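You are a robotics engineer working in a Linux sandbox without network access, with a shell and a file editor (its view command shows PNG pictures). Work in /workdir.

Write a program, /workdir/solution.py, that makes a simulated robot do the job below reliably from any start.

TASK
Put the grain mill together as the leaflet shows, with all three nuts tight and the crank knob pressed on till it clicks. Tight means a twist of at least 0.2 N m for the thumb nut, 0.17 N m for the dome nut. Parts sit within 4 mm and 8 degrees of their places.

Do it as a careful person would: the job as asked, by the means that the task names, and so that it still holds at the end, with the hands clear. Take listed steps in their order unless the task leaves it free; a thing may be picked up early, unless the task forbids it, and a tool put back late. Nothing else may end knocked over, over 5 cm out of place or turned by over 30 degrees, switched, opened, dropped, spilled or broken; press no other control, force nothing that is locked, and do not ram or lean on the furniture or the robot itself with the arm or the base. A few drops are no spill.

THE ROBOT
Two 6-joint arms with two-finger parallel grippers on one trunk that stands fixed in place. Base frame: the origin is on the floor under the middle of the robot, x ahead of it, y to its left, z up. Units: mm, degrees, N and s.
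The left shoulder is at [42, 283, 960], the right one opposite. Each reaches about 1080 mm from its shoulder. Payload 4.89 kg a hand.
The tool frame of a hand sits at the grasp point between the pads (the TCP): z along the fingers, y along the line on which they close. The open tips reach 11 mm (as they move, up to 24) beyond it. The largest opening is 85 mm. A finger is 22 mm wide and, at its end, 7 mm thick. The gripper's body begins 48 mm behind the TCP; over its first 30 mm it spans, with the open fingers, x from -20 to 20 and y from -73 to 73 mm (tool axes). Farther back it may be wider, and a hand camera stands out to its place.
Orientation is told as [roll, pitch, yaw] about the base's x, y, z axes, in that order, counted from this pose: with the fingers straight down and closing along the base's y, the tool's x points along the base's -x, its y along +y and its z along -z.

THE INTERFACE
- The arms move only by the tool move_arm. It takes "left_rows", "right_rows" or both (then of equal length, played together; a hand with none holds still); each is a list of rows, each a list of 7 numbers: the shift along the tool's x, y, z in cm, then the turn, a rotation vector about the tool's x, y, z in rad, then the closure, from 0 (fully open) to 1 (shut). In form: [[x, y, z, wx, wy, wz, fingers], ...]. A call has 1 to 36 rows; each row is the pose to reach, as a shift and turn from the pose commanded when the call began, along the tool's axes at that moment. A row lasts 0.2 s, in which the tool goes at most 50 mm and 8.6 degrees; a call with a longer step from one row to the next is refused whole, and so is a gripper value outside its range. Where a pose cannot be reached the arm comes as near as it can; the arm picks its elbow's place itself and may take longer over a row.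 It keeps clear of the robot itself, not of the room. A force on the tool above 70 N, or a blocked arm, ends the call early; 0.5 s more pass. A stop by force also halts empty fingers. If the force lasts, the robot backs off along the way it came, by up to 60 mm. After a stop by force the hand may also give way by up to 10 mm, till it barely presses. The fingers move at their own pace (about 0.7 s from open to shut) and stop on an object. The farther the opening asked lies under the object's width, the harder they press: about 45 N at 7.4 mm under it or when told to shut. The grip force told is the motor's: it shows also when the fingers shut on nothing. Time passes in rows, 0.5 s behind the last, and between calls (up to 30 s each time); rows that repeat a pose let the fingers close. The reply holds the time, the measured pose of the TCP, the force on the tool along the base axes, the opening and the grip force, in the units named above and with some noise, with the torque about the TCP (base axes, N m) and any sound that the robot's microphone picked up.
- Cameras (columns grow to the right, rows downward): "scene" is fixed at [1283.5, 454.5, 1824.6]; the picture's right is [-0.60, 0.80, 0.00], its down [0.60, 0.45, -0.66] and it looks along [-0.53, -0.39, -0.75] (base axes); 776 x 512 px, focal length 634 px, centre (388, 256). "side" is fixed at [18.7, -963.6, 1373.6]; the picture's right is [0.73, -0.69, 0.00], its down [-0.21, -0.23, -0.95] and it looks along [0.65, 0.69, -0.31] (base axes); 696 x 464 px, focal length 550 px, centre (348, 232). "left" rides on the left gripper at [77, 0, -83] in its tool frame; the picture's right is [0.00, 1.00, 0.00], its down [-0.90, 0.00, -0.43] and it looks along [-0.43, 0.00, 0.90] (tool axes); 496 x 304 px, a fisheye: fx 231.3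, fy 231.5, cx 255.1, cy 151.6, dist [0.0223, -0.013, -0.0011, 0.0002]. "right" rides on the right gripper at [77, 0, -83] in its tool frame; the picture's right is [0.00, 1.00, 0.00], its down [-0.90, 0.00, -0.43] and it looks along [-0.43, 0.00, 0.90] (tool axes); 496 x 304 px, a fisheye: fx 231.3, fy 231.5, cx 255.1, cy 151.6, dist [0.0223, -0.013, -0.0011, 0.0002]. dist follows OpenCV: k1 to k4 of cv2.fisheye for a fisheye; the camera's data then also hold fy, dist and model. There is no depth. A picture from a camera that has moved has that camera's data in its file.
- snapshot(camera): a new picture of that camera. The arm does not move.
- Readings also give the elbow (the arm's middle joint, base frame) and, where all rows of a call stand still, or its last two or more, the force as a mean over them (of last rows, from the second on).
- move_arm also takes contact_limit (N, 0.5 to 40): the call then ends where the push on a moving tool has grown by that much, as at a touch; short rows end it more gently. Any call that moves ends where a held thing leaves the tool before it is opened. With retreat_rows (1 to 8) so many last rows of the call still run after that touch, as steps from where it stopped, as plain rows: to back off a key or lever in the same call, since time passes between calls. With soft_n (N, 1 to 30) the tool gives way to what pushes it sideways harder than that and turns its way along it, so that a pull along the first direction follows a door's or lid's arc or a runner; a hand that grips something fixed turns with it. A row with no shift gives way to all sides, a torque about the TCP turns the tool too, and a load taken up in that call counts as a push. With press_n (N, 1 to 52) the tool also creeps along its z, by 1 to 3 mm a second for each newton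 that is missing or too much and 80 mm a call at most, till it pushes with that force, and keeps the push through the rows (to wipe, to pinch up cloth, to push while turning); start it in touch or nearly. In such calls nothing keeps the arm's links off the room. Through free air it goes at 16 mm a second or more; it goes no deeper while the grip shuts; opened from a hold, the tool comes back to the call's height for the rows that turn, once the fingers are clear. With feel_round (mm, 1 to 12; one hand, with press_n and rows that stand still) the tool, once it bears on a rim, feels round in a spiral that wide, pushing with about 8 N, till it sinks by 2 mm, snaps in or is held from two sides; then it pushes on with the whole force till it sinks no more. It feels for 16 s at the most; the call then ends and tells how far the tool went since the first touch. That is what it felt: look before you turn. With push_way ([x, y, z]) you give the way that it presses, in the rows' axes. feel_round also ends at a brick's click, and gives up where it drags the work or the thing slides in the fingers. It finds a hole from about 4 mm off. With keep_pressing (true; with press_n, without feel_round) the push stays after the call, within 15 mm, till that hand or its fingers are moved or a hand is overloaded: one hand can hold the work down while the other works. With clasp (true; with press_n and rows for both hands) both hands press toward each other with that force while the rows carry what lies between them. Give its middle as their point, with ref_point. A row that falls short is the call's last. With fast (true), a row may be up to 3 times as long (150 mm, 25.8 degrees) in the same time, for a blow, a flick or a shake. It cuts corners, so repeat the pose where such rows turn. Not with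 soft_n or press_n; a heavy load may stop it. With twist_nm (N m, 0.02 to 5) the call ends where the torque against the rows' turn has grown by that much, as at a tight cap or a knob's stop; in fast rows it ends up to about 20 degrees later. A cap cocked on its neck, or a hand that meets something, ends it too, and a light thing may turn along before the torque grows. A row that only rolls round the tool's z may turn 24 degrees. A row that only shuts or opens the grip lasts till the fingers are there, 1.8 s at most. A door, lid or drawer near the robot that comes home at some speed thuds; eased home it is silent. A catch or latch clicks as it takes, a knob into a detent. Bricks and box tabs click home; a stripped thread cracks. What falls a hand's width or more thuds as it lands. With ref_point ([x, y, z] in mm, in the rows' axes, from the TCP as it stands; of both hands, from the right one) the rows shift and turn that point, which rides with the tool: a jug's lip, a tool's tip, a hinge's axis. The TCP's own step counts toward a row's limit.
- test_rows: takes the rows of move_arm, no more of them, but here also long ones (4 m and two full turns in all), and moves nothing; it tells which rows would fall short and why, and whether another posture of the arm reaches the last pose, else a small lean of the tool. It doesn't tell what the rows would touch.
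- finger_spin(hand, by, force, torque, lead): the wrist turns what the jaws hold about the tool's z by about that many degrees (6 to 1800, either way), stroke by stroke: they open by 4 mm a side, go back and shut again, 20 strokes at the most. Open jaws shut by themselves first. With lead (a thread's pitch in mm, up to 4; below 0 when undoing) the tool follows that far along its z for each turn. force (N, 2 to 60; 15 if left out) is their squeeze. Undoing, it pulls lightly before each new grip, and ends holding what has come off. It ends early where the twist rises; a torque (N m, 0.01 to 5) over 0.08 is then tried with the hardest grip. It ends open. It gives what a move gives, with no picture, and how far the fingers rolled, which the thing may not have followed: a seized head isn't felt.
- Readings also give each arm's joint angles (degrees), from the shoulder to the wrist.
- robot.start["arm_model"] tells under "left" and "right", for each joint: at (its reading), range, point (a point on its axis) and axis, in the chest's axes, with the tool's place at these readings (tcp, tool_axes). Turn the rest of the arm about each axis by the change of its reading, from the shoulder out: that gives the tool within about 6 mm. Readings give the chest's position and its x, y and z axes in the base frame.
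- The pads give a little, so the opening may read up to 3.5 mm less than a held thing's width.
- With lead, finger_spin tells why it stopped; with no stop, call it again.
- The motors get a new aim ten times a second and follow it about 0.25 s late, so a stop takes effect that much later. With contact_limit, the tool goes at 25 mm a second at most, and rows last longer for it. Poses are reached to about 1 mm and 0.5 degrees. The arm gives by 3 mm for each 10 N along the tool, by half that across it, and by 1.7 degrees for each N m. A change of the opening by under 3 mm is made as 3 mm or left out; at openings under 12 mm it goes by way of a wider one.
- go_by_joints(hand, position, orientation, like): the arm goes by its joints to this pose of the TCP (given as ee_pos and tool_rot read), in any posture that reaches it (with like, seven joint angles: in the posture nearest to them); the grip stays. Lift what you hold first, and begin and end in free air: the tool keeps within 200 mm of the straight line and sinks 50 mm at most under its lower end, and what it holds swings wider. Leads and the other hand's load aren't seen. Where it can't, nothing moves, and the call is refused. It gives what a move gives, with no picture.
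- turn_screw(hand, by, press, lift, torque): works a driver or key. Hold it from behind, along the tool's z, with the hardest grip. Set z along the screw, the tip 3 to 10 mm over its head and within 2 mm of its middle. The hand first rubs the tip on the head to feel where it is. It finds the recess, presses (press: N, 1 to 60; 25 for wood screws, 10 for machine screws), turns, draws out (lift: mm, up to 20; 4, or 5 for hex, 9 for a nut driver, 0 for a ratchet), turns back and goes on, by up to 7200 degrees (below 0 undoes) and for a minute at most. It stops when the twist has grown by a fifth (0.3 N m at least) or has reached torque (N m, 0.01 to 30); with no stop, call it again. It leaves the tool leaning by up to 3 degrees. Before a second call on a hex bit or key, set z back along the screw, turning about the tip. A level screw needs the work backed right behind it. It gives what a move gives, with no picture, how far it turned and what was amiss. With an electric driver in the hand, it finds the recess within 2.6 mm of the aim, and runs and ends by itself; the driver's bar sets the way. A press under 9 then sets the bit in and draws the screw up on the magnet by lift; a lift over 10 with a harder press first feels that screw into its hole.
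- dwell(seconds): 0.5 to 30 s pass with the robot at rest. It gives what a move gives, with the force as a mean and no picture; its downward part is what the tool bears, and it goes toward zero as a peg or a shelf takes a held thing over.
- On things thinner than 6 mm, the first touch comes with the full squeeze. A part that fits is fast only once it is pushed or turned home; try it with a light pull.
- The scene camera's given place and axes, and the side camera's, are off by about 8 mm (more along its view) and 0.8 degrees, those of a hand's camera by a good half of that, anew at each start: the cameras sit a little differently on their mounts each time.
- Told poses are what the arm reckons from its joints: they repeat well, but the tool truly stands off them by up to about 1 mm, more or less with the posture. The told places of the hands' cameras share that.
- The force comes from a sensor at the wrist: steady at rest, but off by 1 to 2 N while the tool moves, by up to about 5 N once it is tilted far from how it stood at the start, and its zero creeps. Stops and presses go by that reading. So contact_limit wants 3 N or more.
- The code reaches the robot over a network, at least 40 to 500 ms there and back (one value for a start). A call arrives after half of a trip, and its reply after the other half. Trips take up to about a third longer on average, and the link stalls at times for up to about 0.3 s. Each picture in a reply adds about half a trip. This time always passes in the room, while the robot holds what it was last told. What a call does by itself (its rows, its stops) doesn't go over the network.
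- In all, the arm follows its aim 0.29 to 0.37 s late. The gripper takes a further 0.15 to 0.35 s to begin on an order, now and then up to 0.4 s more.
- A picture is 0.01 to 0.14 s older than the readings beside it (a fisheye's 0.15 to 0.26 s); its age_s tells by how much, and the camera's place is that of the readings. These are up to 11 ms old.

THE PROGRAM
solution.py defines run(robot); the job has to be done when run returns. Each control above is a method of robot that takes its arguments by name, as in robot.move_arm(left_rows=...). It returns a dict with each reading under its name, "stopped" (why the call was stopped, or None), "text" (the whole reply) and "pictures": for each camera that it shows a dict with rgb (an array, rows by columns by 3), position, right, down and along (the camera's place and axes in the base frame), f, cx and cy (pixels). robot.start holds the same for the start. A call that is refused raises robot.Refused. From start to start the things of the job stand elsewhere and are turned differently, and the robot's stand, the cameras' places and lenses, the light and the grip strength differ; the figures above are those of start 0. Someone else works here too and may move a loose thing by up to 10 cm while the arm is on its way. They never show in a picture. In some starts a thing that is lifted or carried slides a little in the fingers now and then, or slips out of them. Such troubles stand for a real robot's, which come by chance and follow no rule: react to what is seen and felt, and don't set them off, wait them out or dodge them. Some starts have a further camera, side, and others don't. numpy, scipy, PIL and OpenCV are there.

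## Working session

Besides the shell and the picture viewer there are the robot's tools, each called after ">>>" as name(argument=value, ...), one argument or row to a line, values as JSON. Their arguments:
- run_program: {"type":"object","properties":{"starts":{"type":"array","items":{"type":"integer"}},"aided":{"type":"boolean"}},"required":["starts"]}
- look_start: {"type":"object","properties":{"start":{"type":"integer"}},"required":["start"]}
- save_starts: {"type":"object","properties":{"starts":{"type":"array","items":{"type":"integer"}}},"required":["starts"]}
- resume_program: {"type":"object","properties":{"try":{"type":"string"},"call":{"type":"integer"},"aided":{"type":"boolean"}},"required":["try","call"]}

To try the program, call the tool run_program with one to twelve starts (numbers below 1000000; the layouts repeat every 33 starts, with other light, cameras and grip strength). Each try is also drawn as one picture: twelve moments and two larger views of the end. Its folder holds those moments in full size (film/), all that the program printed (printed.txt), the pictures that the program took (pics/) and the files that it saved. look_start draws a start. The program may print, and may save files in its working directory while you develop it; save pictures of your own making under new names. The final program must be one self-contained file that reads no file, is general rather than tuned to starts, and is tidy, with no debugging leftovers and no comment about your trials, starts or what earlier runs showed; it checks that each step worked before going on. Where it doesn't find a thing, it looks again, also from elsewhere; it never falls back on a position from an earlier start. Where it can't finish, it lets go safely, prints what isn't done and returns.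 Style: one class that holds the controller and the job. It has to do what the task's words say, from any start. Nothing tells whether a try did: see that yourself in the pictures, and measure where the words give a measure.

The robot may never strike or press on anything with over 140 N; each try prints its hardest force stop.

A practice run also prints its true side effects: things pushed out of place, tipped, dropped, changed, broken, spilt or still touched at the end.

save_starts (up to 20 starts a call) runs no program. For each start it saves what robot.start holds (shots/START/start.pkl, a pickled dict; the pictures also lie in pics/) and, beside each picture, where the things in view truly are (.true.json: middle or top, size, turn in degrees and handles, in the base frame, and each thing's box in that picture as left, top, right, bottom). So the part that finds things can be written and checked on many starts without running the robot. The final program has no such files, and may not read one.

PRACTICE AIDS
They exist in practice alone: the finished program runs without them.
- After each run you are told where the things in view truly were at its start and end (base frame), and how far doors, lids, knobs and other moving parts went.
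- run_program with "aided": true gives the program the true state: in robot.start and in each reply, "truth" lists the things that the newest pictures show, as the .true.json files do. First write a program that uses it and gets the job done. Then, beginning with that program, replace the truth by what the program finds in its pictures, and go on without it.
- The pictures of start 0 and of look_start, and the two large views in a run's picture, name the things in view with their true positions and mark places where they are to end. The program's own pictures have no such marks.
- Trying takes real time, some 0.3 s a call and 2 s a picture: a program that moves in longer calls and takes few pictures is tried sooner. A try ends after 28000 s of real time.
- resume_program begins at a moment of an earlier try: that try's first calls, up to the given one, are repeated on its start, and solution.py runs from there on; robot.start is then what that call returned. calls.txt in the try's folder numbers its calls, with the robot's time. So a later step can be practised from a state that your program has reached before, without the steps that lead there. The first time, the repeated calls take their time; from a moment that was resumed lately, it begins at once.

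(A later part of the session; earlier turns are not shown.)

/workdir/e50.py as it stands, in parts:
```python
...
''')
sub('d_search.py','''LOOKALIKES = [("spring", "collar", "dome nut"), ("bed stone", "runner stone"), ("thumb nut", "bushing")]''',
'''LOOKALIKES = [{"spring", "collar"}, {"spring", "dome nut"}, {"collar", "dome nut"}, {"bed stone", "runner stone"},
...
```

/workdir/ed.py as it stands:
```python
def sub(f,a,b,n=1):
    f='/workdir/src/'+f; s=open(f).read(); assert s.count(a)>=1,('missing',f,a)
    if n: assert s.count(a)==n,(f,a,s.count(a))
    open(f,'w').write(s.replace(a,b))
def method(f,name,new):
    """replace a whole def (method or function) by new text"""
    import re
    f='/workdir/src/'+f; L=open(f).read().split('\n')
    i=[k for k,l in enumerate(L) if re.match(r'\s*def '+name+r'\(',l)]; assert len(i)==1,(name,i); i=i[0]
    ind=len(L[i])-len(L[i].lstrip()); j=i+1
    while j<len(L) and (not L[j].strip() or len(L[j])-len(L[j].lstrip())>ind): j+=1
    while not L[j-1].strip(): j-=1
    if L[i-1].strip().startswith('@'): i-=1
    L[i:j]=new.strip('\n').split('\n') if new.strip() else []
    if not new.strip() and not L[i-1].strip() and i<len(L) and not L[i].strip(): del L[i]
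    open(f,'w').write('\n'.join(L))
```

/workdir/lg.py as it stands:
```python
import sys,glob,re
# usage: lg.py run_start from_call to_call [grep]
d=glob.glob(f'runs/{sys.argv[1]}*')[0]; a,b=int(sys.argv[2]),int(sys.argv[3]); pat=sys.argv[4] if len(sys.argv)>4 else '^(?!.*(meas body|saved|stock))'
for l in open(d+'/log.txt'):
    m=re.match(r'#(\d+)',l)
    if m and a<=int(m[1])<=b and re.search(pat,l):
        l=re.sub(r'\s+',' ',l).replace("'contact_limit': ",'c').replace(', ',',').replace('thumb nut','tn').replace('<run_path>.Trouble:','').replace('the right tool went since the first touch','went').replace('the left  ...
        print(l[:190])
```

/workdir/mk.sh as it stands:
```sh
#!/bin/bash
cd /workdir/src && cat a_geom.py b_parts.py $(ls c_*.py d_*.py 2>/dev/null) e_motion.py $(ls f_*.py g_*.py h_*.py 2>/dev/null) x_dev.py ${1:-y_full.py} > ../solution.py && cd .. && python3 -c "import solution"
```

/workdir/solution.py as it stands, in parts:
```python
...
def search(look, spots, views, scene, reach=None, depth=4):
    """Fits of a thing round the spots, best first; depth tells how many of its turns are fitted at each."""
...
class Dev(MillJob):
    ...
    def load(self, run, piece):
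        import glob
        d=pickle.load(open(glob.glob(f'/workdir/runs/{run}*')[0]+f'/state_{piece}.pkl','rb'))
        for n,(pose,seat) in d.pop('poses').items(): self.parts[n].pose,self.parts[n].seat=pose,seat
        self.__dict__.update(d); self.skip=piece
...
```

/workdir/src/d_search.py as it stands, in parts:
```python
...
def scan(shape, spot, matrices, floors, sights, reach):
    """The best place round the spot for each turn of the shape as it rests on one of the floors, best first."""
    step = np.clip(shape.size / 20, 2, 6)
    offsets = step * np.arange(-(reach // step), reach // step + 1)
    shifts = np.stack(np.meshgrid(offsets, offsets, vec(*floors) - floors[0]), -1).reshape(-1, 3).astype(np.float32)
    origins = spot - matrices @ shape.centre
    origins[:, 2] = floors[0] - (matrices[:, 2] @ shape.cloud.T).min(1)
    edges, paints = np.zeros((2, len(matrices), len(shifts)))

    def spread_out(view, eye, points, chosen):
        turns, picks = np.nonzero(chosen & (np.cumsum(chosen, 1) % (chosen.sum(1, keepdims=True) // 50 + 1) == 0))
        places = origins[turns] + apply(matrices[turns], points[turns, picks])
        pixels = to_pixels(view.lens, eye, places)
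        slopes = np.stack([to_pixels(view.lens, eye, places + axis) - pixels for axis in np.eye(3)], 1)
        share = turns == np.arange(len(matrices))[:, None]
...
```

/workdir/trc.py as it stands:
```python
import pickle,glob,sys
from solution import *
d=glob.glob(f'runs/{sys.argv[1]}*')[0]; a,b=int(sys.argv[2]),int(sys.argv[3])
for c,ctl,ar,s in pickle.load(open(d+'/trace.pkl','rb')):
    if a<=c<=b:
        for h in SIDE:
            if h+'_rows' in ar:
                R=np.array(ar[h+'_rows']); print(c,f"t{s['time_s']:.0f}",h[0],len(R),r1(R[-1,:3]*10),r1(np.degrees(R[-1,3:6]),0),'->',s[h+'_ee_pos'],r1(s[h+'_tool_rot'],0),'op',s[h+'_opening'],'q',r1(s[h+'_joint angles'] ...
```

```bash
cd /workdir; python3 trc.py 037_start162 72 78 | cut -c1-220; python3 trc.py 037_start145 436 462 | cut -c1-220; python3 lg.py 037_start145 432 462 | cut -c1-200
```

```text
72 t213 r 8 [-11.5, 0.0, -6.3] [-2.0, 20.0, -5.0] -> [650.0, -291.8, 999.3] [0.0, -15.0, 35.0] op 37.5 q [-4.0, 10.0, 0.0, 105.0, 126.0, 80.0, -38.0]  
74 t217 r 11 [9.9, -0.3, 37.4] [-0.0, -0.0, 0.0] -> [650.6, -291.9, 960.4] [0.0, -15.0, 35.0] op 37.5 q [-4.0, 13.0, 0.0, 108.0, 132.0, 80.0, -38.0]  
75 t219 r 2 [0.0, 0.0, 0.0] [0.0, 0.0, 0.0] -> [650.6, -291.9, 960.4] [0.0, -15.0, 35.0] op 23.2 q [-4.0, 13.0, 0.0, 108.0, 132.0, 80.0, -38.0]  
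76 t220 r 7 [-9.3, 0.1, -34.8] [0.0, 0.0, 0.0] -> [650.1, -291.8, 989.7] [0.0, -15.0, 35.0] op 0.0 q [-4.0, 11.0, 0.0, 105.0, 128.0, 80.0, -38.0] stopped in row 5 (right hand): the held thing left the tool; the commanded
77 t224 r 11 [242.6, -30.0, -262.1] [5.0, 14.0, 35.0] -> [419.8, -490.4, 1179.3] [0.0, 0.0, 0.0] op 0.0 q [-32.0, -20.0, 0.0, 101.0, 81.0, 90.0, -33.0]  heard: thud, thud, thud, thud
78 t228 r 14 [-283.1, 193.7, 101.7] [0.0, 0.0, -30.0] -> [703.0, -296.2, 1078.7] [0.0, 0.0, 30.0] op 0.0 q [-1.0, 21.0, 0.0, 74.0, 95.0, 90.0, -31.0]  
437 t1200 r 12 [0.6, -2.3, 64.1] [-6.0, -14.0, -45.0] -> [736.6, -169.5, 998.6] [-0.0, -15.0, -0.0] op 35.6 q [11.0, 26.0, 0.0, 84.0, 125.0, 93.0, 10.0]  stops so far: 1, the hardest at 70 N
439 t1204 r 11 [10.7, -0.1, 39.6] [-0.0, 0.0, -0.0] -> [736.6, -169.6, 957.7] [-0.0, -15.0, -0.0] op 35.6 q [11.0, 28.0, 0.0, 88.0, 130.0, 93.0, 10.0]  stops so far: 1, the hardest at 70 N
440 t1206 r 2 [0.0, 0.0, 0.0] [0.0, 0.0, 0.0] -> [736.6, -169.7, 957.8] [-0.0, -15.0, 0.0] op 22.1 q [10.0, 28.0, 0.0, 88.0, 130.0, 93.0, 10.0]  stops so far: 1, the hardest at 70 N
441 t1209 r 7 [-9.3, -0.0, -34.8] [0.0, 0.0, 0.0] -> [736.5, -169.8, 993.4] [-0.0, -15.0, 0.0] op 22.1 q [10.0, 26.0, 0.0, 85.0, 126.0, 93.0, 10.0]  stops so far: 1, the hardest at 70 N
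442 t1211 r 14 [-64.1, 246.5, -171.1] [-9.0, -0.0, -34.0] -> [744.8, -67.9, 1134.3] [-0.0, -14.0, 14.0] op 0.0 q [17.0, 30.0, 0.0, 58.0, 102.0, 91.0, 3.0] stopped in row 5 (right hand): the held thing left the tool; the 
443 t1215 r 15 [395.8, -328.3, -146.0] [2.0, 14.0, 14.0] -> [419.4, -490.0, 1180.5] [0.0, 0.0, 0.0] op 0.0 q [-32.0, -20.0, 0.0, 101.0, 80.0, 90.0, -32.0]  stops so far: 1, the hardest at 70 N
444 t1220 r 18 [-337.6, 401.2, 102.1] [0.0, -0.0, -45.0] -> [757.4, -89.1, 1077.9] [-0.0, -0.0, 45.0] op 0.0 q [15.0, 39.0, 0.0, 46.0, 86.0, 90.0, -30.0]  stops so far: 1, the hardest at 70 N
446 t1224 r 10 [88.3, 76.8, -0.2] [-0.0, 0.0, 30.0] -> [640.6, -97.3, 1078.2] [0.0, 0.0, 15.0] op 0.0 q [17.0, 22.0, 0.0, 73.0, 95.0, 90.0, 2.0]  stops so far: 1, the hardest at 70 N
448 t1229 r 12 [17.8, -82.6, 12.5] [-8.0, -19.0, -45.0] -> [644.9, -181.5, 1065.9] [0.0, -20.0, 60.0] op 0.0 q [4.0, 10.0, 0.0, 95.0, 116.0, 74.0, -55.0]  stops so far: 1, the hardest at 70 N
450 t1237 r 9 [-101.5, -44.6, 39.8] [-3.0, 20.0, -15.0] -> [737.6, -109.4, 1063.0] [0.0, -0.0, 75.0] op 0.0 q [14.0, 34.0, 0.0, 56.0, 91.0, 90.0, -61.0]  stops so far: 1, the hardest at 70 N
452 t1243 r 19 [-2.5, 1.8, 0.0] [0.0, 0.0, 105.0] -> [736.7, -106.1, 1062.9] [-0.0, 0.0, -30.0] op 0.0 q [15.0, 35.0, 0.0, 56.0, 90.0, 90.0, 44.0]  stops so far: 1, the hardest at 70 N
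454 t1249 r 19 [5.1, -6.5, 66.6] [-17.0, -43.0, -40.0] -> [729.1, -110.0, 995.9] [0.0, -45.0, 12.0] op 35.9 q [15.0, 25.0, 0.0, 104.0, 174.0, 92.0, 2.0]  stops so far: 1, the hardest at 70 N
456 t1254 r 11 [28.2, 0.1, 28.5] [-0.0, -0.0, 0.0] -> [729.0, -110.0, 956.6] [0.0, -45.0, 12.0] op 35.9 q [15.0, 29.0, 0.0, 106.0, 179.0, 92.0, 2.0]  stops so far: 1, the hardest at 70 N
457 t1256 r 2 [0.0, 0.0, 0.0] [0.0, 0.0, 0.0] -> [729.6, -109.1, 956.6] [0.0, -45.0, 12.0] op 22.1 q [15.0, 29.0, 0.0, 105.0, 179.0, 92.0, 2.0]  stops so far: 1, the hardest at 70 N
458 t1259 r 7 [-25.4, 0.0, -25.5] [0.0, 0.0, 0.0] -> [729.3, -109.5, 992.0] [0.0, -45.0, 12.0] op 22.1 q [15.0, 26.0, 0.0, 104.0, 174.0, 92.0, 2.0]  stops so far: 1, the hardest at 70 N
459 t1261 r 17 [-170.8, 174.3, -86.7] [-16.0, -0.0, -16.0] -> [729.6, -104.4, 1108.4] [0.0, -45.0, 13.0] op 0.0 q [15.0, 18.0, 0.0, 96.0, 158.0, 92.0, 2.0] stopped in row 6 (right hand): the held thing left the tool; the
460 t1265 r 14 [226.3, -306.1, -323.7] [5.0, 44.0, 12.0] -> [419.9, -490.3, 1180.0] [0.0, -0.0, 0.0] op 0.0 q [-33.0, -20.0, 0.0, 101.0, 81.0, 90.0, -33.0]  stops so far: 1, the hardest at 70 N
461 t1270 r 17 [-326.2, 369.0, 102.9] [-0.0, 0.0, -45.0] -> [746.2, -121.1, 1077.4] [0.0, 0.0, 45.0] op 0.0 q [13.0, 35.0, 0.0, 53.0, 88.0, 90.0, -32.0]  stops so far: 1, the hardest at 70 N
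#432 t1184 meas collar 2 0.76 [0.9,0.3,-0.2] [-0.3,-1.4,-0.0] err [0.3,0.1,-0.4] tilt 1/0 yaw 65/-92 
#432 t1184 == 16 mount_part crank cpu 127 
#433 t1188 r {} [205.6,45.5,147.4] F [-0.3,0.6,0.4] Mz 0.03 op 28.9 0.1 q -51 stops so far: 1,the hardest at 70 N 
#435 t1194 r {} [203.1,45.0,147.5] F [0.3,0.0,-0.7] Mz 0.01 op 28.9 0.0 q 54 stops so far: 1,the hardest at 70 N 
#436 t1194 confirm crank True 2 0.57 err [0.2,-0.1,0.6] tilt 0/0 yaw -0/0 
#437 t1200 r {} [203.7,42.8,83.6] F [0.4,0.7,-0.8] Mz 0.0 op 35.6 0.0 q 10 stops so far: 1,the hardest at 70 N 
#438 t1200 plan plan_step right -2.3 cost 1.0 play 14 tilt 15 drop 0 err [0.1,-0.0,-0.4] tilt 0/0 yaw -0/0 
#439 t1204 r {c8} [203.8,42.8,42.7] F [1.0,0.5,-0.2] Mz 0.0 op 35.6 0.0 q 10 stops so far: 1,the hardest at 70 N 
#440 t1206 r {} [203.9,42.8,42.8] F [0.8,0.5,-0.3] Mz 0.0 op 22.1 34.0 q 10 stops so far: 1,the hardest at 70 N 
#441 t1209 r {} [204.4,1.2,53.3] F [0.9,1.0,-1.3] Mz -0.04 op 22.1 33.5 q 10 stops so far: 1,the hardest at 70 N 
#442 t1211 r {} [102.1,50.8,219.3] F [0.8,0.8,-0.8] Mz 0.0 op 0.0 27.7 q 3 STOP 5 (right hand): the held thing left the tool stops so far: 1,the hardest at 70 N 
#442 t1211 !!!! CLEAR  the crank slipped out of the fingers 
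#443 t1215 r {} [525.0,-273.6,265.5] F [0.8,0.4,-0.4] Mz 0.02 op 0.0 27.5 q -32 stops so far: 1,the hardest at 70 N 
#444 t1220 r {} [123.3,63.5,162.9] F [0.6,-0.3,0.1] Mz 0.02 op 0.0 26.9 q -30 stops so far: 1,the hardest at 70 N 
#446 t1224 r {} [131.8,-53.3,163.2] F [0.8,-0.1,-0.5] Mz 0.01 op 0.0 28.2 q 2 stops so far: 1,the hardest at 70 N 
#448 t1229 r {} [216.0,-48.8,150.9] F [0.8,1.1,0.1] Mz 0.0 op 0.0 27.4 q -55 stops so far: 1,the hardest at 70 N 
#449 t1229 HUNT crank 0 err [0.4,-0.4,-0.5] tilt 0/0 yaw 12/13 
#450 t1237 r {} [143.6,43.7,148.0] F [-0.6,0.2,-0.3] Mz 0.01 op 0.0 27.4 q -61 stops so far: 1,the hardest at 70 N 
#452 t1243 r {} [140.3,42.8,147.9] F [0.2,0.1,0.0] Mz 0.02 op 0.0 27.5 q 44 stops so far: 1,the hardest at 70 N 
#453 t1243 confirm crank True 2 0.62 err [0.3,-0.4,-0.3] tilt 0/0 yaw 13/13 
#454 t1249 r {} [144.2,35.2,80.9] F [0.7,1.9,-0.7] Mz -0.14 op 35.9 0.0 q 2 stops so far: 1,the hardest at 70 N 
#455 t1249 plan plan_step right -4.3 cost 3.0 play 14 tilt 45 drop 0 err [0.4,-0.4,-0.4] tilt 0/0 yaw 13/13 
#456 t1254 r {c8} [144.2,35.1,41.6] F [1.2,1.7,-0.3] Mz -0.12 op 35.9 0.1 q 2 stops so far: 1,the hardest at 70 N 
#457 t1256 r {} [143.3,35.7,41.6] F [0.8,1.7,-0.8] Mz -0.12 op 22.1 34.0 q 2 stops so far: 1,the hardest at 70 N 
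#458 t1259 r {} [151.6,0.2,53.0] F [1.1,1.9,-1.7] Mz -0.18 op 22.1 33.7 q 2 stops so far: 1,the hardest at 70 N 
#459 t1261 r {} [138.6,35.7,193.4] F [1.0,2.0,-1.3] Mz -0.19 op 0.0 27.9 q 2 STOP 6 (right hand): the held thing left the tool stops so far: 1,the hardest at 70 N 
#459 t1261 !!!! CLEAR  the crank slipped out of the fingers 
#460 t1265 r {} [525.3,-273.1,265.0] F [-0.4,0.2,0.0] Mz 0.01 op 0.0 27.6 q -33 stops so far: 1,the hardest at 70 N 
#461 t1270 r {} [155.3,52.3,162.4] F [-0.3,-0.1,-0.1] Mz 0.0 op 0.0 27.7 q -32 stops so far: 1,the hardest at 70 N 
```

View /workdir/runs/037_start145/film.png

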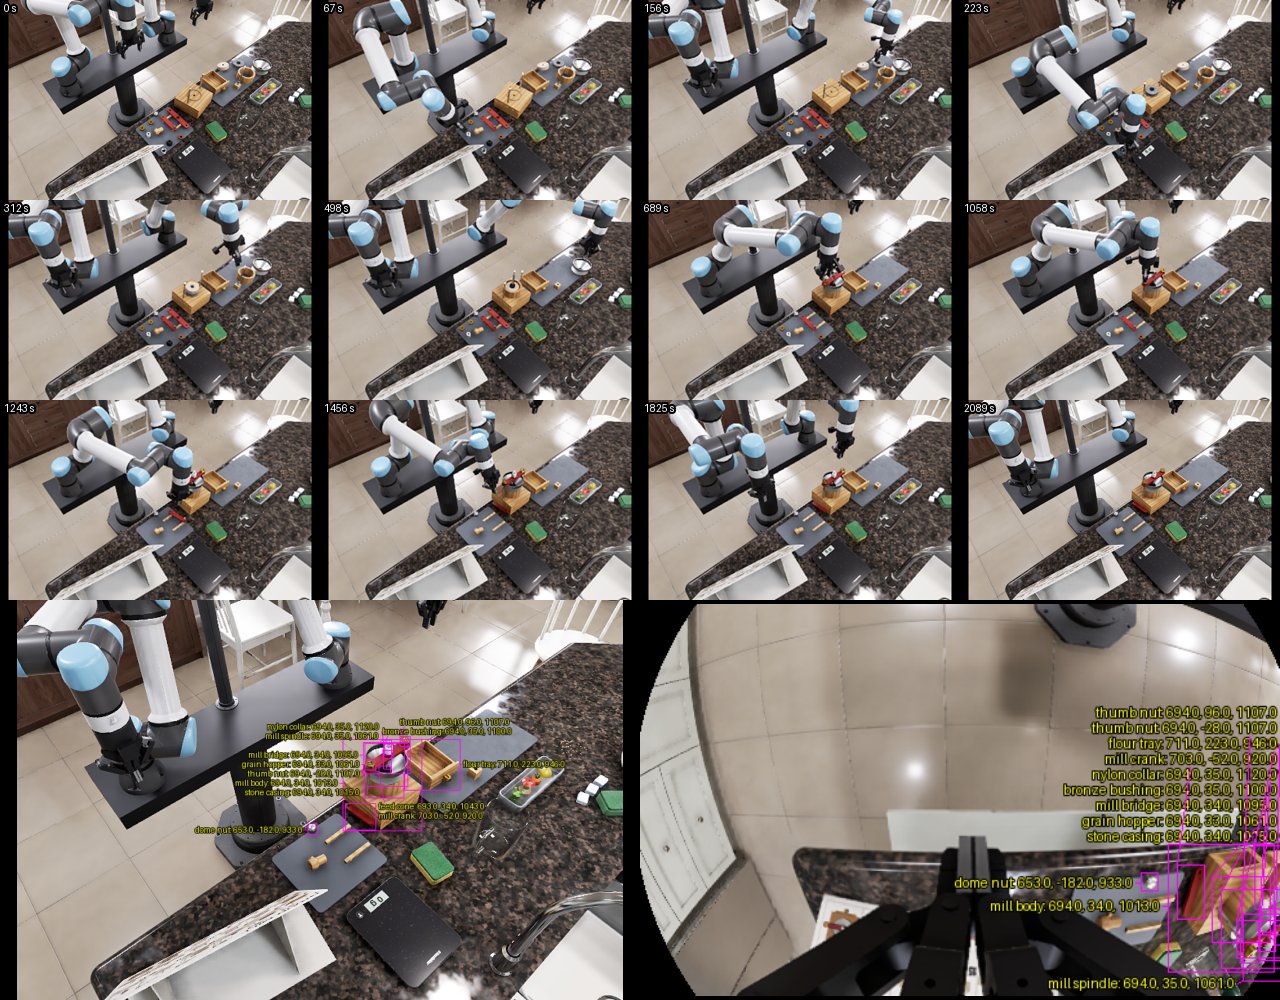

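```bash
cd /workdir; export OMP_NUM_THREADS=1; cat > slips.py <<'E'
import glob,pickle,os,re,sys
import numpy as np
import solution
sys.modules['<run_path>']=solution
for d in sorted(glob.glob('runs/0[23]*')):
    if not os.path.exists(d+'/log.txt'): continue
    L=open(d+'/log.txt').read().split('\n')
    if not any('== 3' in l or 'mount_part' in l for l in L): continue
    try: T={t[0]:t for t in pickle.load(open(d+'/trace.pkl','rb'))}
    except Exception: T={}
    ev=[]; plan=''; n=0
    for l in L:
        if ' plan plan_' in l and 'NONE' not in l: plan=re.search(r'tilt \d+',l).group(0); n+=1; pc=int(l.split()[0][1:])
        if 'slipped out' in l and 'CLEAR' in l:
            c=int(l.split()[0][1:]); t=T.get(c); info=''
            if t:
                h='left' if 'left_rows' in t[2] else 'right'; g=[k for k in T if k>pc][0]
                z0=T[g][3][h+'_ee_pos']; z1=t[3][h+'_ee_pos']
                info=f"+{c-pc} up{z1[2]-z0[2]:.0f} side{np.hypot(z1[0]-z0[0],z1[1]-z0[1]):.0f} "+(re.search(r'row \d+',t[3]['stopped'] or 'row 0').group(0))
            ev.append(f"[{n}] {l.split('the ')[1].split(' slip')[0]} {plan} {info}")
        if 'SLID' in l: ev.append(f'({n}s)')
    print(os.path.basename(d),n,' | '.join(ev))
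E
python3 slips.py; grep -n "hardest" runs/037_start145/log.txt | head -2 | cut -c1-330
```

```text
027_start20 0 
027_start25 0 
027_start5 0 
027_start9 0 
029_start12 14 (6s) | (7s) | (14s) | (14s) | (14s)
029_start20 9 (7s) | (8s)
029_start29 2 (1s) | (2s)
029_start7 17 (1s) | [6] casing tilt 30 +3 up31 side0 row 6 | (7s) | (12s) | [15] dome nut tilt 15 +4 up88 side77 row 5 | (17s) | (17s)
033_start66 20 (6s) | (17s)
033_start68 18 (6s) | (7s) | (8s)
033_start69 19 [9] bridge tilt 30 +4 up162 side13 row 6 | (14s) | (19s) | (19s)
033_start76 16 (6s) | (7s)
034_start107 23 (6s) | (13s)
034_start110 7 (1s) | (7s) | [7] hopper tilt 30 +9 up185 side558 row 12
034_start113 20 (8s) | (15s) | (18s) | (19s) | (20s)
034_start115 17 (6s) | (7s)
034_start117 16 
034_start120 16 (10s)
034_start121 2 (1s) | (2s)
034_start122 16 (7s)
036_start110 17 (1s) | [14] dome nut tilt 16 +4 up208 side130 row 8
036_start121 20 (8s)
036_start133 16 (7s) | (15s)
036_start138 16 
036_start145 2 (1s)
036_start149 16 
036_start151 16 (7s)
036_start158 17 (6s)
036_start160 15 (6s)
036_start162 7 (3s)
036_start163 17 (7s) | (14s)
036_start164 19 (6s) | [12] bushing tilt 49 +4 up96 side130 row 6 | (17s)
037_start145 14 (8s) | (10s) | [13] crank tilt 15 +4 up177 side102 row 5 | [14] crank tilt 45 +4 up152 side6 row 6
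037_start160 16 (1s) | (6s)
037_start162 11 [2] spring tilt 15 +3 up29 side1 row 5 | (7s) | (8s)
037_start169 16 (6s) | (7s) | (15s)
037_start170 13 [3] runner stone tilt 0  | (7s) | (8s) | (11s) | (12s)
037_start172 16 (6s)
037_start174 16 (1s)
037_start177 17 [14] dome nut tilt 0 +4 up217 side114 row 8
037_start180 16 [1] bed stone tilt 0  | (9s)
037_start185 17 [7] hopper tilt 30 +5 up93 side190 row 6 | (14s)
037_start189 16 (6s) | (7s)
037_start192 16 (6s)
205:#317 t916      l {'press_n': 51.0, 'keep_pressing': True} [-64.5, -0.2, 223.3] F [1.7, 1.5, 3.4] Mz -0.05 op 12.5 0.1 q 20 STOP 6 (left hand): the force on the tool passed its limit at 70 N (the readings are from  stops so far: 1, the hardest at 70 N
206:#318 t919      l {'press_n': 50, 'keep_pressing': True} [-65.4, -0.4, 223.9] F [4.5, 0.4, 44.5] Mz -0.01 op 7.5 3.4 q 11  stops so far: 1, the hardest at 70 N
```

```bash
cd /workdir; export OMP_NUM_THREADS=1; cat > e52.py <<'E'
from ed import *
sub('d_search.py','''best first."""
    step = np.clip(shape.size / 20, 2, 6)
''','''best first."""
    if len(matrices) > 32:
        hits = [hit for some in np.array_split(matrices, 2) for hit in scan(shape, spot, some, floors, sights, reach)]
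        return sorted(hits, key=lambda hit: -hit[0])
    step = np.clip(shape.size / 20, 2, 6)
''')
E
python3 e52.py; ./mk.sh y_drop.py; python3 mem.py
```

```text
libs (89, 89)
import (109, 113)
16 (181, 180)
{'rgb': ('uint8', 452), 'clear': ('uint8', 150), 'vacant': ('uint8', 150), 'shade': ('float32', 1809), 'colours': ('int16', 301), 'grain': ('float32', 1206)}
stock (235, 297) 52.042935952 [0, 0, 0, 0, 0, 0, 0, 0, 0, 0, 0, 0, 0, 0, 0, 0]
```

>>> run_program(
  starts=[198,201,204,207,210,213,218,223,227,229],
  aided=true,
)

```text
start 198: the program ran to its end; ended at 1368 s after 570 calls; force stops 0; side effects: none; picture: runs/038_start198/film.png
truly, at the start (base frame, mm): mill body middle [737.0, -29.0, 1013.0], turned 1.0 degrees; bed stone middle [659.0, 486.0, 933.0], turned 51.0 degrees; mill spring middle [843.0, -343.0, 933.0], turned 118.0 degrees; runner stone middle [657.0, 344.0, 934.0], turned -176.0 degrees; mill spindle middle [810.0, 255.0, 1011.0], turned -90.0 degrees; feed cone middle [825.0, -290.0, 934.0], turned -90.0 degrees; stone casing middle [792.0, 355.0, 948.0], turned -90.0 degrees; grain hopper middle [792.0, 485.0, 951.0], turned -90.0 degrees; mill bridge middle [750.0, -163.0, 938.0], turned 0.0 degrees; bronze bushing middle [736.0, -334.0, 932.0], turned 94.0 degrees; nylon collar middle [762.0, -261.0, 933.0], turned 162.0 degrees; mill crank middle [740.0, -220.0, 948.0], turned 0.0 degrees; flour tray middle [751.0, 150.0, 946.0], turned -90.0 degrees; thumb nut middle [655.0, -266.0, 930.0], turned 89.0 degrees; thumb nut middle [673.0, -333.0, 930.0], turned 11.0 degrees; dome nut middle [775.0, -340.0, 933.0], turned -90.0 degrees
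truly, at the end (base frame, mm): mill body middle [684.0, -17.0, 1013.0], turned -88.0 degrees; bed stone middle [660.0, 465.0, 933.0], turned 55.0 degrees; mill spring middle [842.0, -343.0, 933.0], turned 117.0 degrees; runner stone middle [661.0, 272.0, 934.0], turned 177.0 degrees; mill spindle middle [810.0, 254.0, 1011.0], turned -90.0 degrees; feed cone middle [826.0, -291.0, 934.0], turned -90.0 degrees; stone casing middle [787.0, 344.0, 948.0], turned -83.0 degrees; grain hopper middle [796.0, 468.0, 951.0], turned -94.0 degrees; mill bridge middle [750.0, -164.0, 938.0], turned 0.0 degrees; bronze bushing middle [736.0, -335.0, 932.0], turned 96.0 degrees; nylon collar middle [760.0, -252.0, 933.0], turned 177.0 degrees; mill crank middle [740.0, -218.0, 948.0], turned -2.0 degrees; flour tray middle [752.0, 143.0, 946.0], turned -90.0 degrees; thumb nut middle [662.0, -196.0, 930.0], turned 95.0 degrees; thumb nut middle [676.0, -303.0, 930.0], turned 13.0 degrees; dome nut middle [769.0, -320.0, 933.0], turned -89.0 degrees
The mill is put together.

start 201: the program ran to its end; ended at 1605 s after 609 calls; force stops 0; side effects: none; picture: runs/038_start201/film.png
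truly, at the start (base frame, mm): mill body middle [662.0, 91.0, 1013.0], turned -90.0 degrees; bed stone middle [573.0, 642.0, 933.0], turned -65.0 degrees; mill spring middle [776.0, -212.0, 927.0], turned -81.0 degrees; runner stone middle [555.0, 411.0, 934.0], turned -95.0 degrees; mill spindle middle [710.0, 377.0, 1011.0], turned -90.0 degrees; feed cone middle [759.0, -172.0, 931.0], turned -45.0 degrees; stone casing middle [730.0, 480.0, 948.0], turned 95.0 degrees; grain hopper middle [693.0, 607.0, 951.0], turned -90.0 degrees; mill bridge middle [640.0, -51.0, 938.0], turned 4.0 degrees; bronze bushing middle [624.0, -179.0, 932.0], turned -86.0 degrees; nylon collar middle [628.0, -229.0, 933.0], turned -86.0 degrees; mill crank middle [634.0, -109.0, 948.0], turned 4.0 degrees; flour tray middle [618.0, 263.0, 946.0], turned 79.0 degrees; thumb nut middle [574.0, -186.0, 930.0], turned 81.0 degrees; thumb nut middle [565.0, -234.0, 930.0], turned -31.0 degrees; dome nut middle [678.0, -226.0, 933.0], turned -86.0 degrees
truly, at the end (base frame, mm): mill body middle [662.0, 91.0, 1013.0], turned -90.0 degrees; bed stone middle [574.0, 641.0, 933.0], turned -66.0 degrees; mill spring middle [707.0, -210.0, 933.0], turned -134.0 degrees; runner stone middle [560.0, 395.0, 934.0], turned -95.0 degrees; mill spindle middle [711.0, 374.0, 1012.0], turned -90.0 degrees; feed cone middle [644.0, -132.0, 934.0], turned -35.0 degrees; stone casing middle [730.0, 480.0, 948.0], turned 95.0 degrees; grain hopper middle [693.0, 607.0, 951.0], turned -90.0 degrees; mill bridge middle [639.0, -49.0, 938.0], turned 5.0 degrees; bronze bushing middle [608.0, 490.0, 932.0], turned -30.0 degrees; nylon collar middle [627.0, -232.0, 933.0], turned -88.0 degrees; mill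 crank middle [577.0, -333.0, 930.0], turned -30.0 degrees; flour tray middle [619.0, 263.0, 946.0], turned 78.0 degrees; thumb nut middle [605.0, -159.0, 930.0], turned -107.0 degrees; thumb nut middle [565.0, -234.0, 930.0], turned -31.0 degrees; dome nut middle [674.0, -222.0, 933.0], turned -87.0 degrees
The mill is put together.

start 204: the program ran to its end; ended at 1591 s after 593 calls; force stops 0; side effects: none; picture: runs/038_start204/film.png
truly, at the start (base frame, mm): mill body middle [752.0, -122.0, 1013.0], turned -88.0 degrees; bed stone middle [658.0, 178.0, 933.0], turned 81.0 degrees; mill spring middle [861.0, -440.0, 929.0], turned -163.0 degrees; runner stone middle [670.0, 417.0, 934.0], turned 8.0 degrees; mill spindle middle [810.0, 155.0, 1011.0], turned -90.0 degrees; feed cone middle [825.0, -390.0, 934.0], turned -90.0 degrees; stone casing middle [792.0, 255.0, 948.0], turned -90.0 degrees; grain hopper middle [792.0, 385.0, 951.0], turned -90.0 degrees; mill bridge middle [750.0, -263.0, 938.0], turned 0.0 degrees; bronze bushing middle [658.0, -315.0, 932.0], turned 96.0 degrees; nylon collar middle [824.0, -317.0, 933.0], turned -170.0 degrees; mill crank middle [740.0, -320.0, 948.0], turned 0.0 degrees; flour tray middle [751.0, 50.0, 946.0], turned -90.0 degrees; thumb nut middle [657.0, -386.0, 930.0], turned -145.0 degrees; thumb nut middle [729.0, -448.0, 930.0], turned -79.0 degrees; dome nut middle [708.0, -398.0, 933.0], turned 112.0 degrees
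truly, at the end (base frame, mm): mill body middle [752.0, -122.0, 1013.0], turned -88.0 degrees; bed stone middle [658.0, 178.0, 933.0], turned 80.0 degrees; mill spring middle [861.0, -440.0, 929.0], turned -163.0 degrees; runner stone middle [675.0, 382.0, 934.0], turned 7.0 degrees; mill spindle middle [773.0, 63.0, 968.0], turned -38.0 degrees; feed cone middle [825.0, -390.0, 934.0], turned -90.0 degrees; stone casing middle [743.0, 188.0, 948.0], turned -109.0 degrees; grain hopper middle [818.0, 311.0, 975.0], turned -50.0 degrees; mill bridge middle [750.0, -263.0, 938.0], turned 0.0 degrees; bronze bushing middle [682.0, -260.0, 952.0], turned 87.0 degrees; nylon collar middle [824.0, -317.0, 933.0], turned -170.0 degrees; mill crank middle [740.0, -320.0, 948.0], turned 0.0 degrees; flour tray middle [745.0, 37.0, 946.0], turned -92.0 degrees; thumb nut middle [662.0, -376.0, 930.0], turned -144.0 degrees; thumb nut middle [740.0, -389.0, 933.0], turned -73.0 degrees; dome nut middle [709.0, -397.0, 933.0], turned 112.0 degrees
The mill is put together.

start 207: the program ran to its end; ended at 1422 s after 570 calls; force stops 0; side effects: none; picture: runs/038_start207/film.png
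truly, at the start (base frame, mm): mill body middle [669.0, -82.0, 1013.0], turned -93.0 degrees; bed stone middle [638.0, 456.0, 933.0], turned 108.0 degrees; mill spring middle [775.0, -390.0, 933.0], turned -90.0 degrees; runner stone middle [618.0, 235.0, 934.0], turned 23.0 degrees; mill spindle middle [772.0, 197.0, 1011.0], turned -92.0 degrees; feed cone middle [775.0, -340.0, 934.0], turned -90.0 degrees; stone casing middle [775.0, 281.0, 948.0], turned -85.0 degrees; grain hopper middle [768.0, 420.0, 951.0], turned -68.0 degrees; mill bridge middle [700.0, -213.0, 938.0], turned 0.0 degrees; bronze bushing middle [790.0, -279.0, 932.0], turned 25.0 degrees; nylon collar middle [675.0, -390.0, 933.0], turned -90.0 degrees; mill crank middle [690.0, -270.0, 948.0], turned 0.0 degrees; flour tray middle [676.0, 96.0, 946.0], turned 178.0 degrees; thumb nut middle [664.0, -318.0, 930.0], turned 47.0 degrees; thumb nut middle [625.0, -392.0, 930.0], turned -90.0 degrees; dome nut middle [725.0, -390.0, 933.0], turned -90.0 degrees
truly, at the end (base frame, mm): mill body middle [670.0, -71.0, 1013.0], turned -90.0 degrees; bed stone middle [643.0, 372.0, 933.0], turned 100.0 degrees; mill spring middle [775.0, -390.0, 933.0], turned -80.0 degrees; runner stone middle [622.0, 225.0, 934.0], turned 21.0 degrees; mill spindle middle [772.0, 197.0, 1011.0], turned -92.0 degrees; feed cone middle [773.0, -335.0, 934.0], turned -100.0 degrees; stone casing middle [777.0, 264.0, 948.0], turned -93.0 degrees; grain hopper middle [757.0, 381.0, 951.0], turned -66.0 degrees; mill bridge middle [702.0, -213.0, 938.0], turned 0.0 degrees; bronze bushing middle [775.0, -252.0, 932.0], turned 5.0 degrees; nylon collar middle [675.0, -321.0, 933.0], turned -74.0 degrees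; mill crank middle [670.0, 277.0, 938.0], turned -65.0 degrees; flour tray middle [688.0, 97.0, 946.0], turned 176.0 degrees; thumb nut middle [689.0, -180.0, 928.0], turned -2.0 degrees; thumb nut middle [634.0, -314.0, 930.0], turned -85.0 degrees; dome nut middle [725.0, -389.0, 933.0], turned -90.0 degrees
The mill is put together.

start 210: the program ran to its end; ended at 1570 s after 575 calls; force stops 0; side effects: none; picture: runs/038_start210/film.png
truly, at the start (base frame, mm): mill body middle [649.0, -80.0, 1013.0], turned -170.0 degrees; bed stone middle [716.0, 135.0, 933.0], turned -177.0 degrees; mill spring middle [725.0, -390.0, 933.0], turned -90.0 degrees; runner stone middle [592.0, 250.0, 934.0], turned -90.0 degrees; mill spindle middle [710.0, 205.0, 1011.0], turned -90.0 degrees; feed cone middle [725.0, -340.0, 934.0], turned -90.0 degrees; stone casing middle [736.0, 296.0, 948.0], turned -90.0 degrees; grain hopper middle [611.0, 484.0, 951.0], turned 82.0 degrees; mill bridge middle [650.0, -213.0, 938.0], turned 0.0 degrees; bronze bushing middle [613.0, -319.0, 932.0], turned -133.0 degrees; nylon collar middle [553.0, -407.0, 933.0], turned 115.0 degrees; mill crank middle [714.0, -273.0, 944.0], turned 18.0 degrees; flour tray middle [588.0, 113.0, 946.0], turned -11.0 degrees; thumb nut middle [536.0, -294.0, 928.0], turned -91.0 degrees; thumb nut middle [556.0, -361.0, 930.0], turned 44.0 degrees; dome nut middle [630.0, -277.0, 933.0], turned 92.0 degrees
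truly, at the end (base frame, mm): mill body middle [649.0, -69.0, 1013.0], turned -89.0 degrees; bed stone middle [716.0, 135.0, 933.0], turned -177.0 degrees; mill spring middle [705.0, -354.0, 935.0], turned -16.0 degrees; runner stone middle [617.0, 259.0, 934.0], turned 73.0 degrees; mill spindle middle [655.0, 95.0, 928.0], turned -108.0 degrees; feed cone middle [680.0, 64.0, 934.0], turned 15.0 degrees; stone casing middle [736.0, 296.0, 948.0], turned -90.0 degrees; grain hopper middle [623.0, 418.0, 951.0], turned 73.0 degrees; mill bridge middle [649.0, -215.0, 938.0], turned -2.0 degrees; bronze bushing middle [627.0, -216.0, 952.0], turned -117.0 degrees; nylon collar middle [568.0, -393.0, 933.0], turned -161.0 degrees; mill crank middle [714.0, -273.0, 944.0], turned 18.0 degrees; flour tray middle [588.0, 113.0, 946.0], turned -11.0 degrees; thumb nut middle [536.0, -294.0, 928.0], turned -91.0 degrees; thumb nut middle [573.0, -301.0, 930.0], turned 51.0 degrees; dome nut middle [629.0, -277.0, 933.0], turned 91.0 degrees
The mill is put together.

start 213: the program ran to its end; ended at 1627 s after 626 calls; force stops 0; side effects: none; picture: runs/038_start213/film.png
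truly, at the start (base frame, mm): mill body middle [654.0, -135.0, 1013.0], turned -78.0 degrees; bed stone middle [564.0, 408.0, 933.0], turned -147.0 degrees; mill spring middle [772.0, -338.0, 927.0], turned 80.0 degrees; runner stone middle [573.0, 169.0, 934.0], turned -104.0 degrees; mill spindle middle [710.0, 155.0, 1011.0], turned -90.0 degrees; feed cone middle [740.0, -410.0, 934.0], turned 149.0 degrees; stone casing middle [717.0, 244.0, 948.0], turned 164.0 degrees; grain hopper middle [707.0, 419.0, 951.0], turned -122.0 degrees; mill bridge middle [650.0, -263.0, 938.0], turned 0.0 degrees; bronze bushing middle [625.0, -390.0, 932.0], turned -90.0 degrees; nylon collar middle [760.0, -265.0, 925.0], turned -95.0 degrees; mill crank middle [582.0, -333.0, 944.0], turned -169.0 degrees; flour tray middle [653.0, 28.0, 946.0], turned -91.0 degrees; thumb nut middle [575.0, -385.0, 930.0], turned -90.0 degrees; thumb nut middle [615.0, -441.0, 930.0], turned -163.0 degrees; dome nut middle [675.0, -440.0, 933.0], turned -90.0 degrees
truly, at the end (base frame, mm): mill body middle [656.0, -118.0, 1013.0], turned -90.0 degrees; bed stone middle [585.0, 315.0, 933.0], turned -159.0 degrees; mill spring middle [772.0, -338.0, 927.0], turned 80.0 degrees; runner stone middle [573.0, 169.0, 934.0], turned -104.0 degrees; mill spindle middle [692.0, 239.0, 978.0], turned -91.0 degrees; feed cone middle [655.0, 324.0, 934.0], turned -159.0 degrees; stone casing middle [717.0, 244.0, 948.0], turned 163.0 degrees; grain hopper middle [708.0, 400.0, 951.0], turned -128.0 degrees; mill bridge middle [650.0, -255.0, 938.0], turned 9.0 degrees; bronze bushing middle [663.0, -370.0, 932.0], turned -166.0 degrees; nylon collar middle [717.0, -211.0, 925.0], turned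 -126.0 degrees; mill crank middle [592.0, -266.0, 958.0], turned -170.0 degrees; flour tray middle [653.0, 27.0, 946.0], turned -90.0 degrees; thumb nut middle [580.0, -374.0, 930.0], turned -90.0 degrees; thumb nut middle [610.0, 255.0, 930.0], turned -103.0 degrees; dome nut middle [646.0, -285.0, 935.0], turned -101.0 degrees
The mill is put together.
the bridge slipped out of the fingers

start 218: the program ran to its end; ended at 1413 s after 572 calls; force stops 0; side effects: mill runner on the floor; picture: runs/038_start218/film.png
truly, at the start (base frame, mm): mill body middle [649.0, 31.0, 1013.0], turned -82.0 degrees; bed stone middle [553.0, 485.0, 933.0], turned 91.0 degrees; mill spring middle [725.0, -290.0, 933.0], turned -90.0 degrees; runner stone middle [526.0, 344.0, 926.0], turned 4.0 degrees; mill spindle middle [707.0, 331.0, 1011.0], turned -91.0 degrees; feed cone middle [725.0, -240.0, 934.0], turned -90.0 degrees; stone casing middle [724.0, 434.0, 948.0], turned 6.0 degrees; grain hopper middle [694.0, 561.0, 951.0], turned -91.0 degrees; mill bridge middle [650.0, -113.0, 938.0], turned 0.0 degrees; bronze bushing middle [742.0, -166.0, 932.0], turned 61.0 degrees; nylon collar middle [625.0, -290.0, 933.0], turned -90.0 degrees; mill crank middle [647.0, -155.0, 948.0], turned 177.0 degrees; flour tray middle [684.0, 229.0, 946.0], turned -119.0 degrees; thumb nut middle [607.0, -208.0, 930.0], turned 143.0 degrees; thumb nut middle [544.0, -277.0, 927.0], turned 77.0 degrees; dome nut middle [551.0, -197.0, 933.0], turned 176.0 degrees
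truly, at the end (base frame, mm): mill body middle [649.0, 31.0, 1013.0], turned -82.0 degrees; bed stone middle [556.0, 471.0, 933.0], turned 76.0 degrees; mill spring middle [725.0, -290.0, 933.0], turned -81.0 degrees; runner stone middle [500.0, 279.0, 11.0], turned 82.0 degrees; mill spindle middle [674.0, 236.0, 969.0], turned 61.0 degrees; feed cone middle [725.0, -240.0, 934.0], turned -90.0 degrees; stone casing middle [707.0, 395.0, 948.0], turned 10.0 degrees; grain hopper middle [698.0, 519.0, 951.0], turned -98.0 degrees; mill bridge middle [650.0, -113.0, 938.0], turned 0.0 degrees; bronze bushing middle [719.0, -106.0, 952.0], turned 70.0 degrees; nylon collar middle [626.0, -280.0, 933.0], turned -88.0 degrees; mill crank middle [648.0, -154.0, 948.0], turned 178.0 degrees; flour tray middle [684.0, 228.0, 946.0], turned -118.0 degrees; thumb nut middle [607.0, -208.0, 930.0], turned 143.0 degrees; thumb nut middle [544.0, -277.0, 927.0], turned 77.0 degrees; dome nut middle [562.0, -171.0, 933.0], turned 178.0 degrees
The mill is put together.
the casing slipped out of the fingers

start 223: the program ran to its end; ended at 1681 s after 583 calls; force stops 0; side effects: none; picture: runs/038_start223/film.png
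truly, at the start (base frame, mm): mill body middle [673.0, -24.0, 1013.0], turned -93.0 degrees; bed stone middle [636.0, 492.0, 933.0], turned -92.0 degrees; mill spring middle [779.0, -335.0, 933.0], turned -91.0 degrees; runner stone middle [615.0, 267.0, 934.0], turned -153.0 degrees; mill spindle middle [760.0, 255.0, 1011.0], turned -90.0 degrees; feed cone middle [779.0, -285.0, 934.0], turned -91.0 degrees; stone casing middle [781.0, 349.0, 948.0], turned -83.0 degrees; grain hopper middle [767.0, 479.0, 951.0], turned -171.0 degrees; mill bridge middle [706.0, -157.0, 938.0], turned -1.0 degrees; bronze bushing middle [735.0, -245.0, 932.0], turned 128.0 degrees; nylon collar middle [663.0, -290.0, 933.0], turned -79.0 degrees; mill crank middle [638.0, -218.0, 944.0], turned -174.0 degrees; flour tray middle [718.0, 138.0, 946.0], turned 100.0 degrees; thumb nut middle [597.0, -291.0, 927.0], turned 75.0 degrees; thumb nut middle [629.0, -335.0, 930.0], turned -91.0 degrees; dome nut middle [733.0, -306.0, 933.0], turned -142.0 degrees
truly, at the end (base frame, mm): mill body middle [673.0, -24.0, 1013.0], turned -93.0 degrees; bed stone middle [636.0, 492.0, 933.0], turned -92.0 degrees; mill spring middle [779.0, -335.0, 933.0], turned -91.0 degrees; runner stone middle [615.0, 267.0, 934.0], turned -153.0 degrees; mill spindle middle [683.0, 286.0, 928.0], turned -134.0 degrees; feed cone middle [665.0, 338.0, 934.0], turned -40.0 degrees; stone casing middle [745.0, 482.0, 948.0], turned -74.0 degrees; grain hopper middle [678.0, 381.0, 974.0], turned -141.0 degrees; mill bridge middle [710.0, -155.0, 938.0], turned -1.0 degrees; bronze bushing middle [634.0, -429.0, 925.0], turned 108.0 degrees; nylon collar middle [663.0, -290.0, 933.0], turned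 -79.0 degrees; mill crank middle [638.0, -218.0, 944.0], turned -174.0 degrees; flour tray middle [718.0, 138.0, 946.0], turned 100.0 degrees; thumb nut middle [24.0, -181.0, 59.0], turned -63.0 degrees; thumb nut middle [630.0, -311.0, 930.0], turned -89.0 degrees; dome nut middle [733.0, -306.0, 933.0], turned -142.0 degrees
The mill is put together.

start 227: the program ran to its end; ended at 1420 s after 585 calls; force stops 0; side effects: none; picture: runs/038_start227/film.png
truly, at the start (base frame, mm): mill body middle [659.0, -83.0, 1013.0], turned -81.0 degrees; bed stone middle [545.0, 423.0, 933.0], turned 110.0 degrees; mill spring middle [730.0, -293.0, 933.0], turned 13.0 degrees; runner stone middle [583.0, 265.0, 934.0], turned -91.0 degrees; mill spindle middle [700.0, 218.0, 1011.0], turned -91.0 degrees; feed cone middle [725.0, -340.0, 934.0], turned -90.0 degrees; stone casing middle [684.0, 318.0, 948.0], turned -91.0 degrees; grain hopper middle [704.0, 465.0, 951.0], turned -74.0 degrees; mill bridge middle [650.0, -213.0, 938.0], turned 0.0 degrees; bronze bushing middle [542.0, -292.0, 925.0], turned 33.0 degrees; nylon collar middle [717.0, -387.0, 933.0], turned 11.0 degrees; mill crank middle [640.0, -270.0, 948.0], turned 0.0 degrees; flour tray middle [666.0, 98.0, 946.0], turned -97.0 degrees; thumb nut middle [603.0, -315.0, 930.0], turned 130.0 degrees; thumb nut middle [547.0, -441.0, 928.0], turned 171.0 degrees; dome nut middle [667.0, -385.0, 933.0], turned 69.0 degrees
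truly, at the end (base frame, mm): mill body middle [660.0, -70.0, 1013.0], turned -90.0 degrees; bed stone middle [569.0, 323.0, 933.0], turned 100.0 degrees; mill spring middle [728.0, -319.0, 935.0], turned 90.0 degrees; runner stone middle [597.0, 203.0, 934.0], turned -98.0 degrees; mill spindle middle [688.0, 110.0, 969.0], turned -8.0 degrees; feed cone middle [725.0, -346.0, 934.0], turned -91.0 degrees; stone casing middle [682.0, 305.0, 948.0], turned -89.0 degrees; grain hopper middle [708.0, 444.0, 951.0], turned -78.0 degrees; mill bridge middle [650.0, -213.0, 938.0], turned 0.0 degrees; bronze bushing middle [563.0, -250.0, 932.0], turned 41.0 degrees; nylon collar middle [718.0, -388.0, 933.0], turned 16.0 degrees; mill crank middle [640.0, -269.0, 948.0], turned 1.0 degrees; flour tray middle [664.0, 93.0, 946.0], turned -98.0 degrees; thumb nut middle [603.0, -315.0, 930.0], turned 130.0 degrees; thumb nut middle [547.0, -441.0, 928.0], turned 171.0 degrees; dome nut middle [667.0, -385.0, 933.0], turned 69.0 degrees
The mill is put together.

start 229: the program ran to its end; ended at 1393 s after 564 calls; force stops 0; side effects: mill top nut on the floor; picture: runs/038_start229/film.png
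truly, at the start (base frame, mm): mill body middle [650.0, 28.0, 1013.0], turned -95.0 degrees; bed stone middle [576.0, 446.0, 933.0], turned -39.0 degrees; mill spring middle [725.0, -290.0, 933.0], turned -90.0 degrees; runner stone middle [592.0, 350.0, 934.0], turned -90.0 degrees; mill spindle middle [710.0, 305.0, 1011.0], turned -90.0 degrees; feed cone middle [725.0, -240.0, 934.0], turned -90.0 degrees; stone casing middle [692.0, 405.0, 948.0], turned -90.0 degrees; grain hopper middle [692.0, 535.0, 951.0], turned -90.0 degrees; mill bridge middle [650.0, -113.0, 938.0], turned 0.0 degrees; bronze bushing middle [653.0, -283.0, 932.0], turned 116.0 degrees; nylon collar middle [551.0, -188.0, 933.0], turned 65.0 degrees; mill crank middle [640.0, -170.0, 948.0], turned 0.0 degrees; flour tray middle [651.0, 200.0, 946.0], turned -90.0 degrees; thumb nut middle [759.0, -169.0, 924.0], turned 50.0 degrees; thumb nut middle [551.0, -325.0, 926.0], turned -164.0 degrees; dome nut middle [540.0, -241.0, 930.0], turned 137.0 degrees
truly, at the end (base frame, mm): mill body middle [650.0, 28.0, 1013.0], turned -95.0 degrees; bed stone middle [580.0, 422.0, 933.0], turned -43.0 degrees; mill spring middle [606.0, -284.0, 933.0], turned -81.0 degrees; runner stone middle [592.0, 350.0, 934.0], turned -90.0 degrees; mill spindle middle [711.0, 305.0, 1011.0], turned -90.0 degrees; feed cone middle [609.0, -149.0, 952.0], turned -62.0 degrees; stone casing middle [666.0, 407.0, 948.0], turned -86.0 degrees; grain hopper middle [692.0, 535.0, 951.0], turned -90.0 degrees; mill bridge middle [652.0, -113.0, 938.0], turned 0.0 degrees; bronze bushing middle [655.0, -194.0, 932.0], turned 138.0 degrees; nylon collar middle [551.0, -188.0, 933.0], turned 65.0 degrees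; mill crank middle [641.0, -150.0, 948.0], turned -7.0 degrees; flour tray middle [651.0, 202.0, 946.0], turned -89.0 degrees; thumb nut middle [580.0, -265.0, 930.0], turned 35.0 degrees; thumb nut middle [545.0, -224.0, 929.0], turned -149.0 degrees; dome nut middle [659.0, -214.0, 10.0], turned 135.0 degrees
The mill is put together.
```

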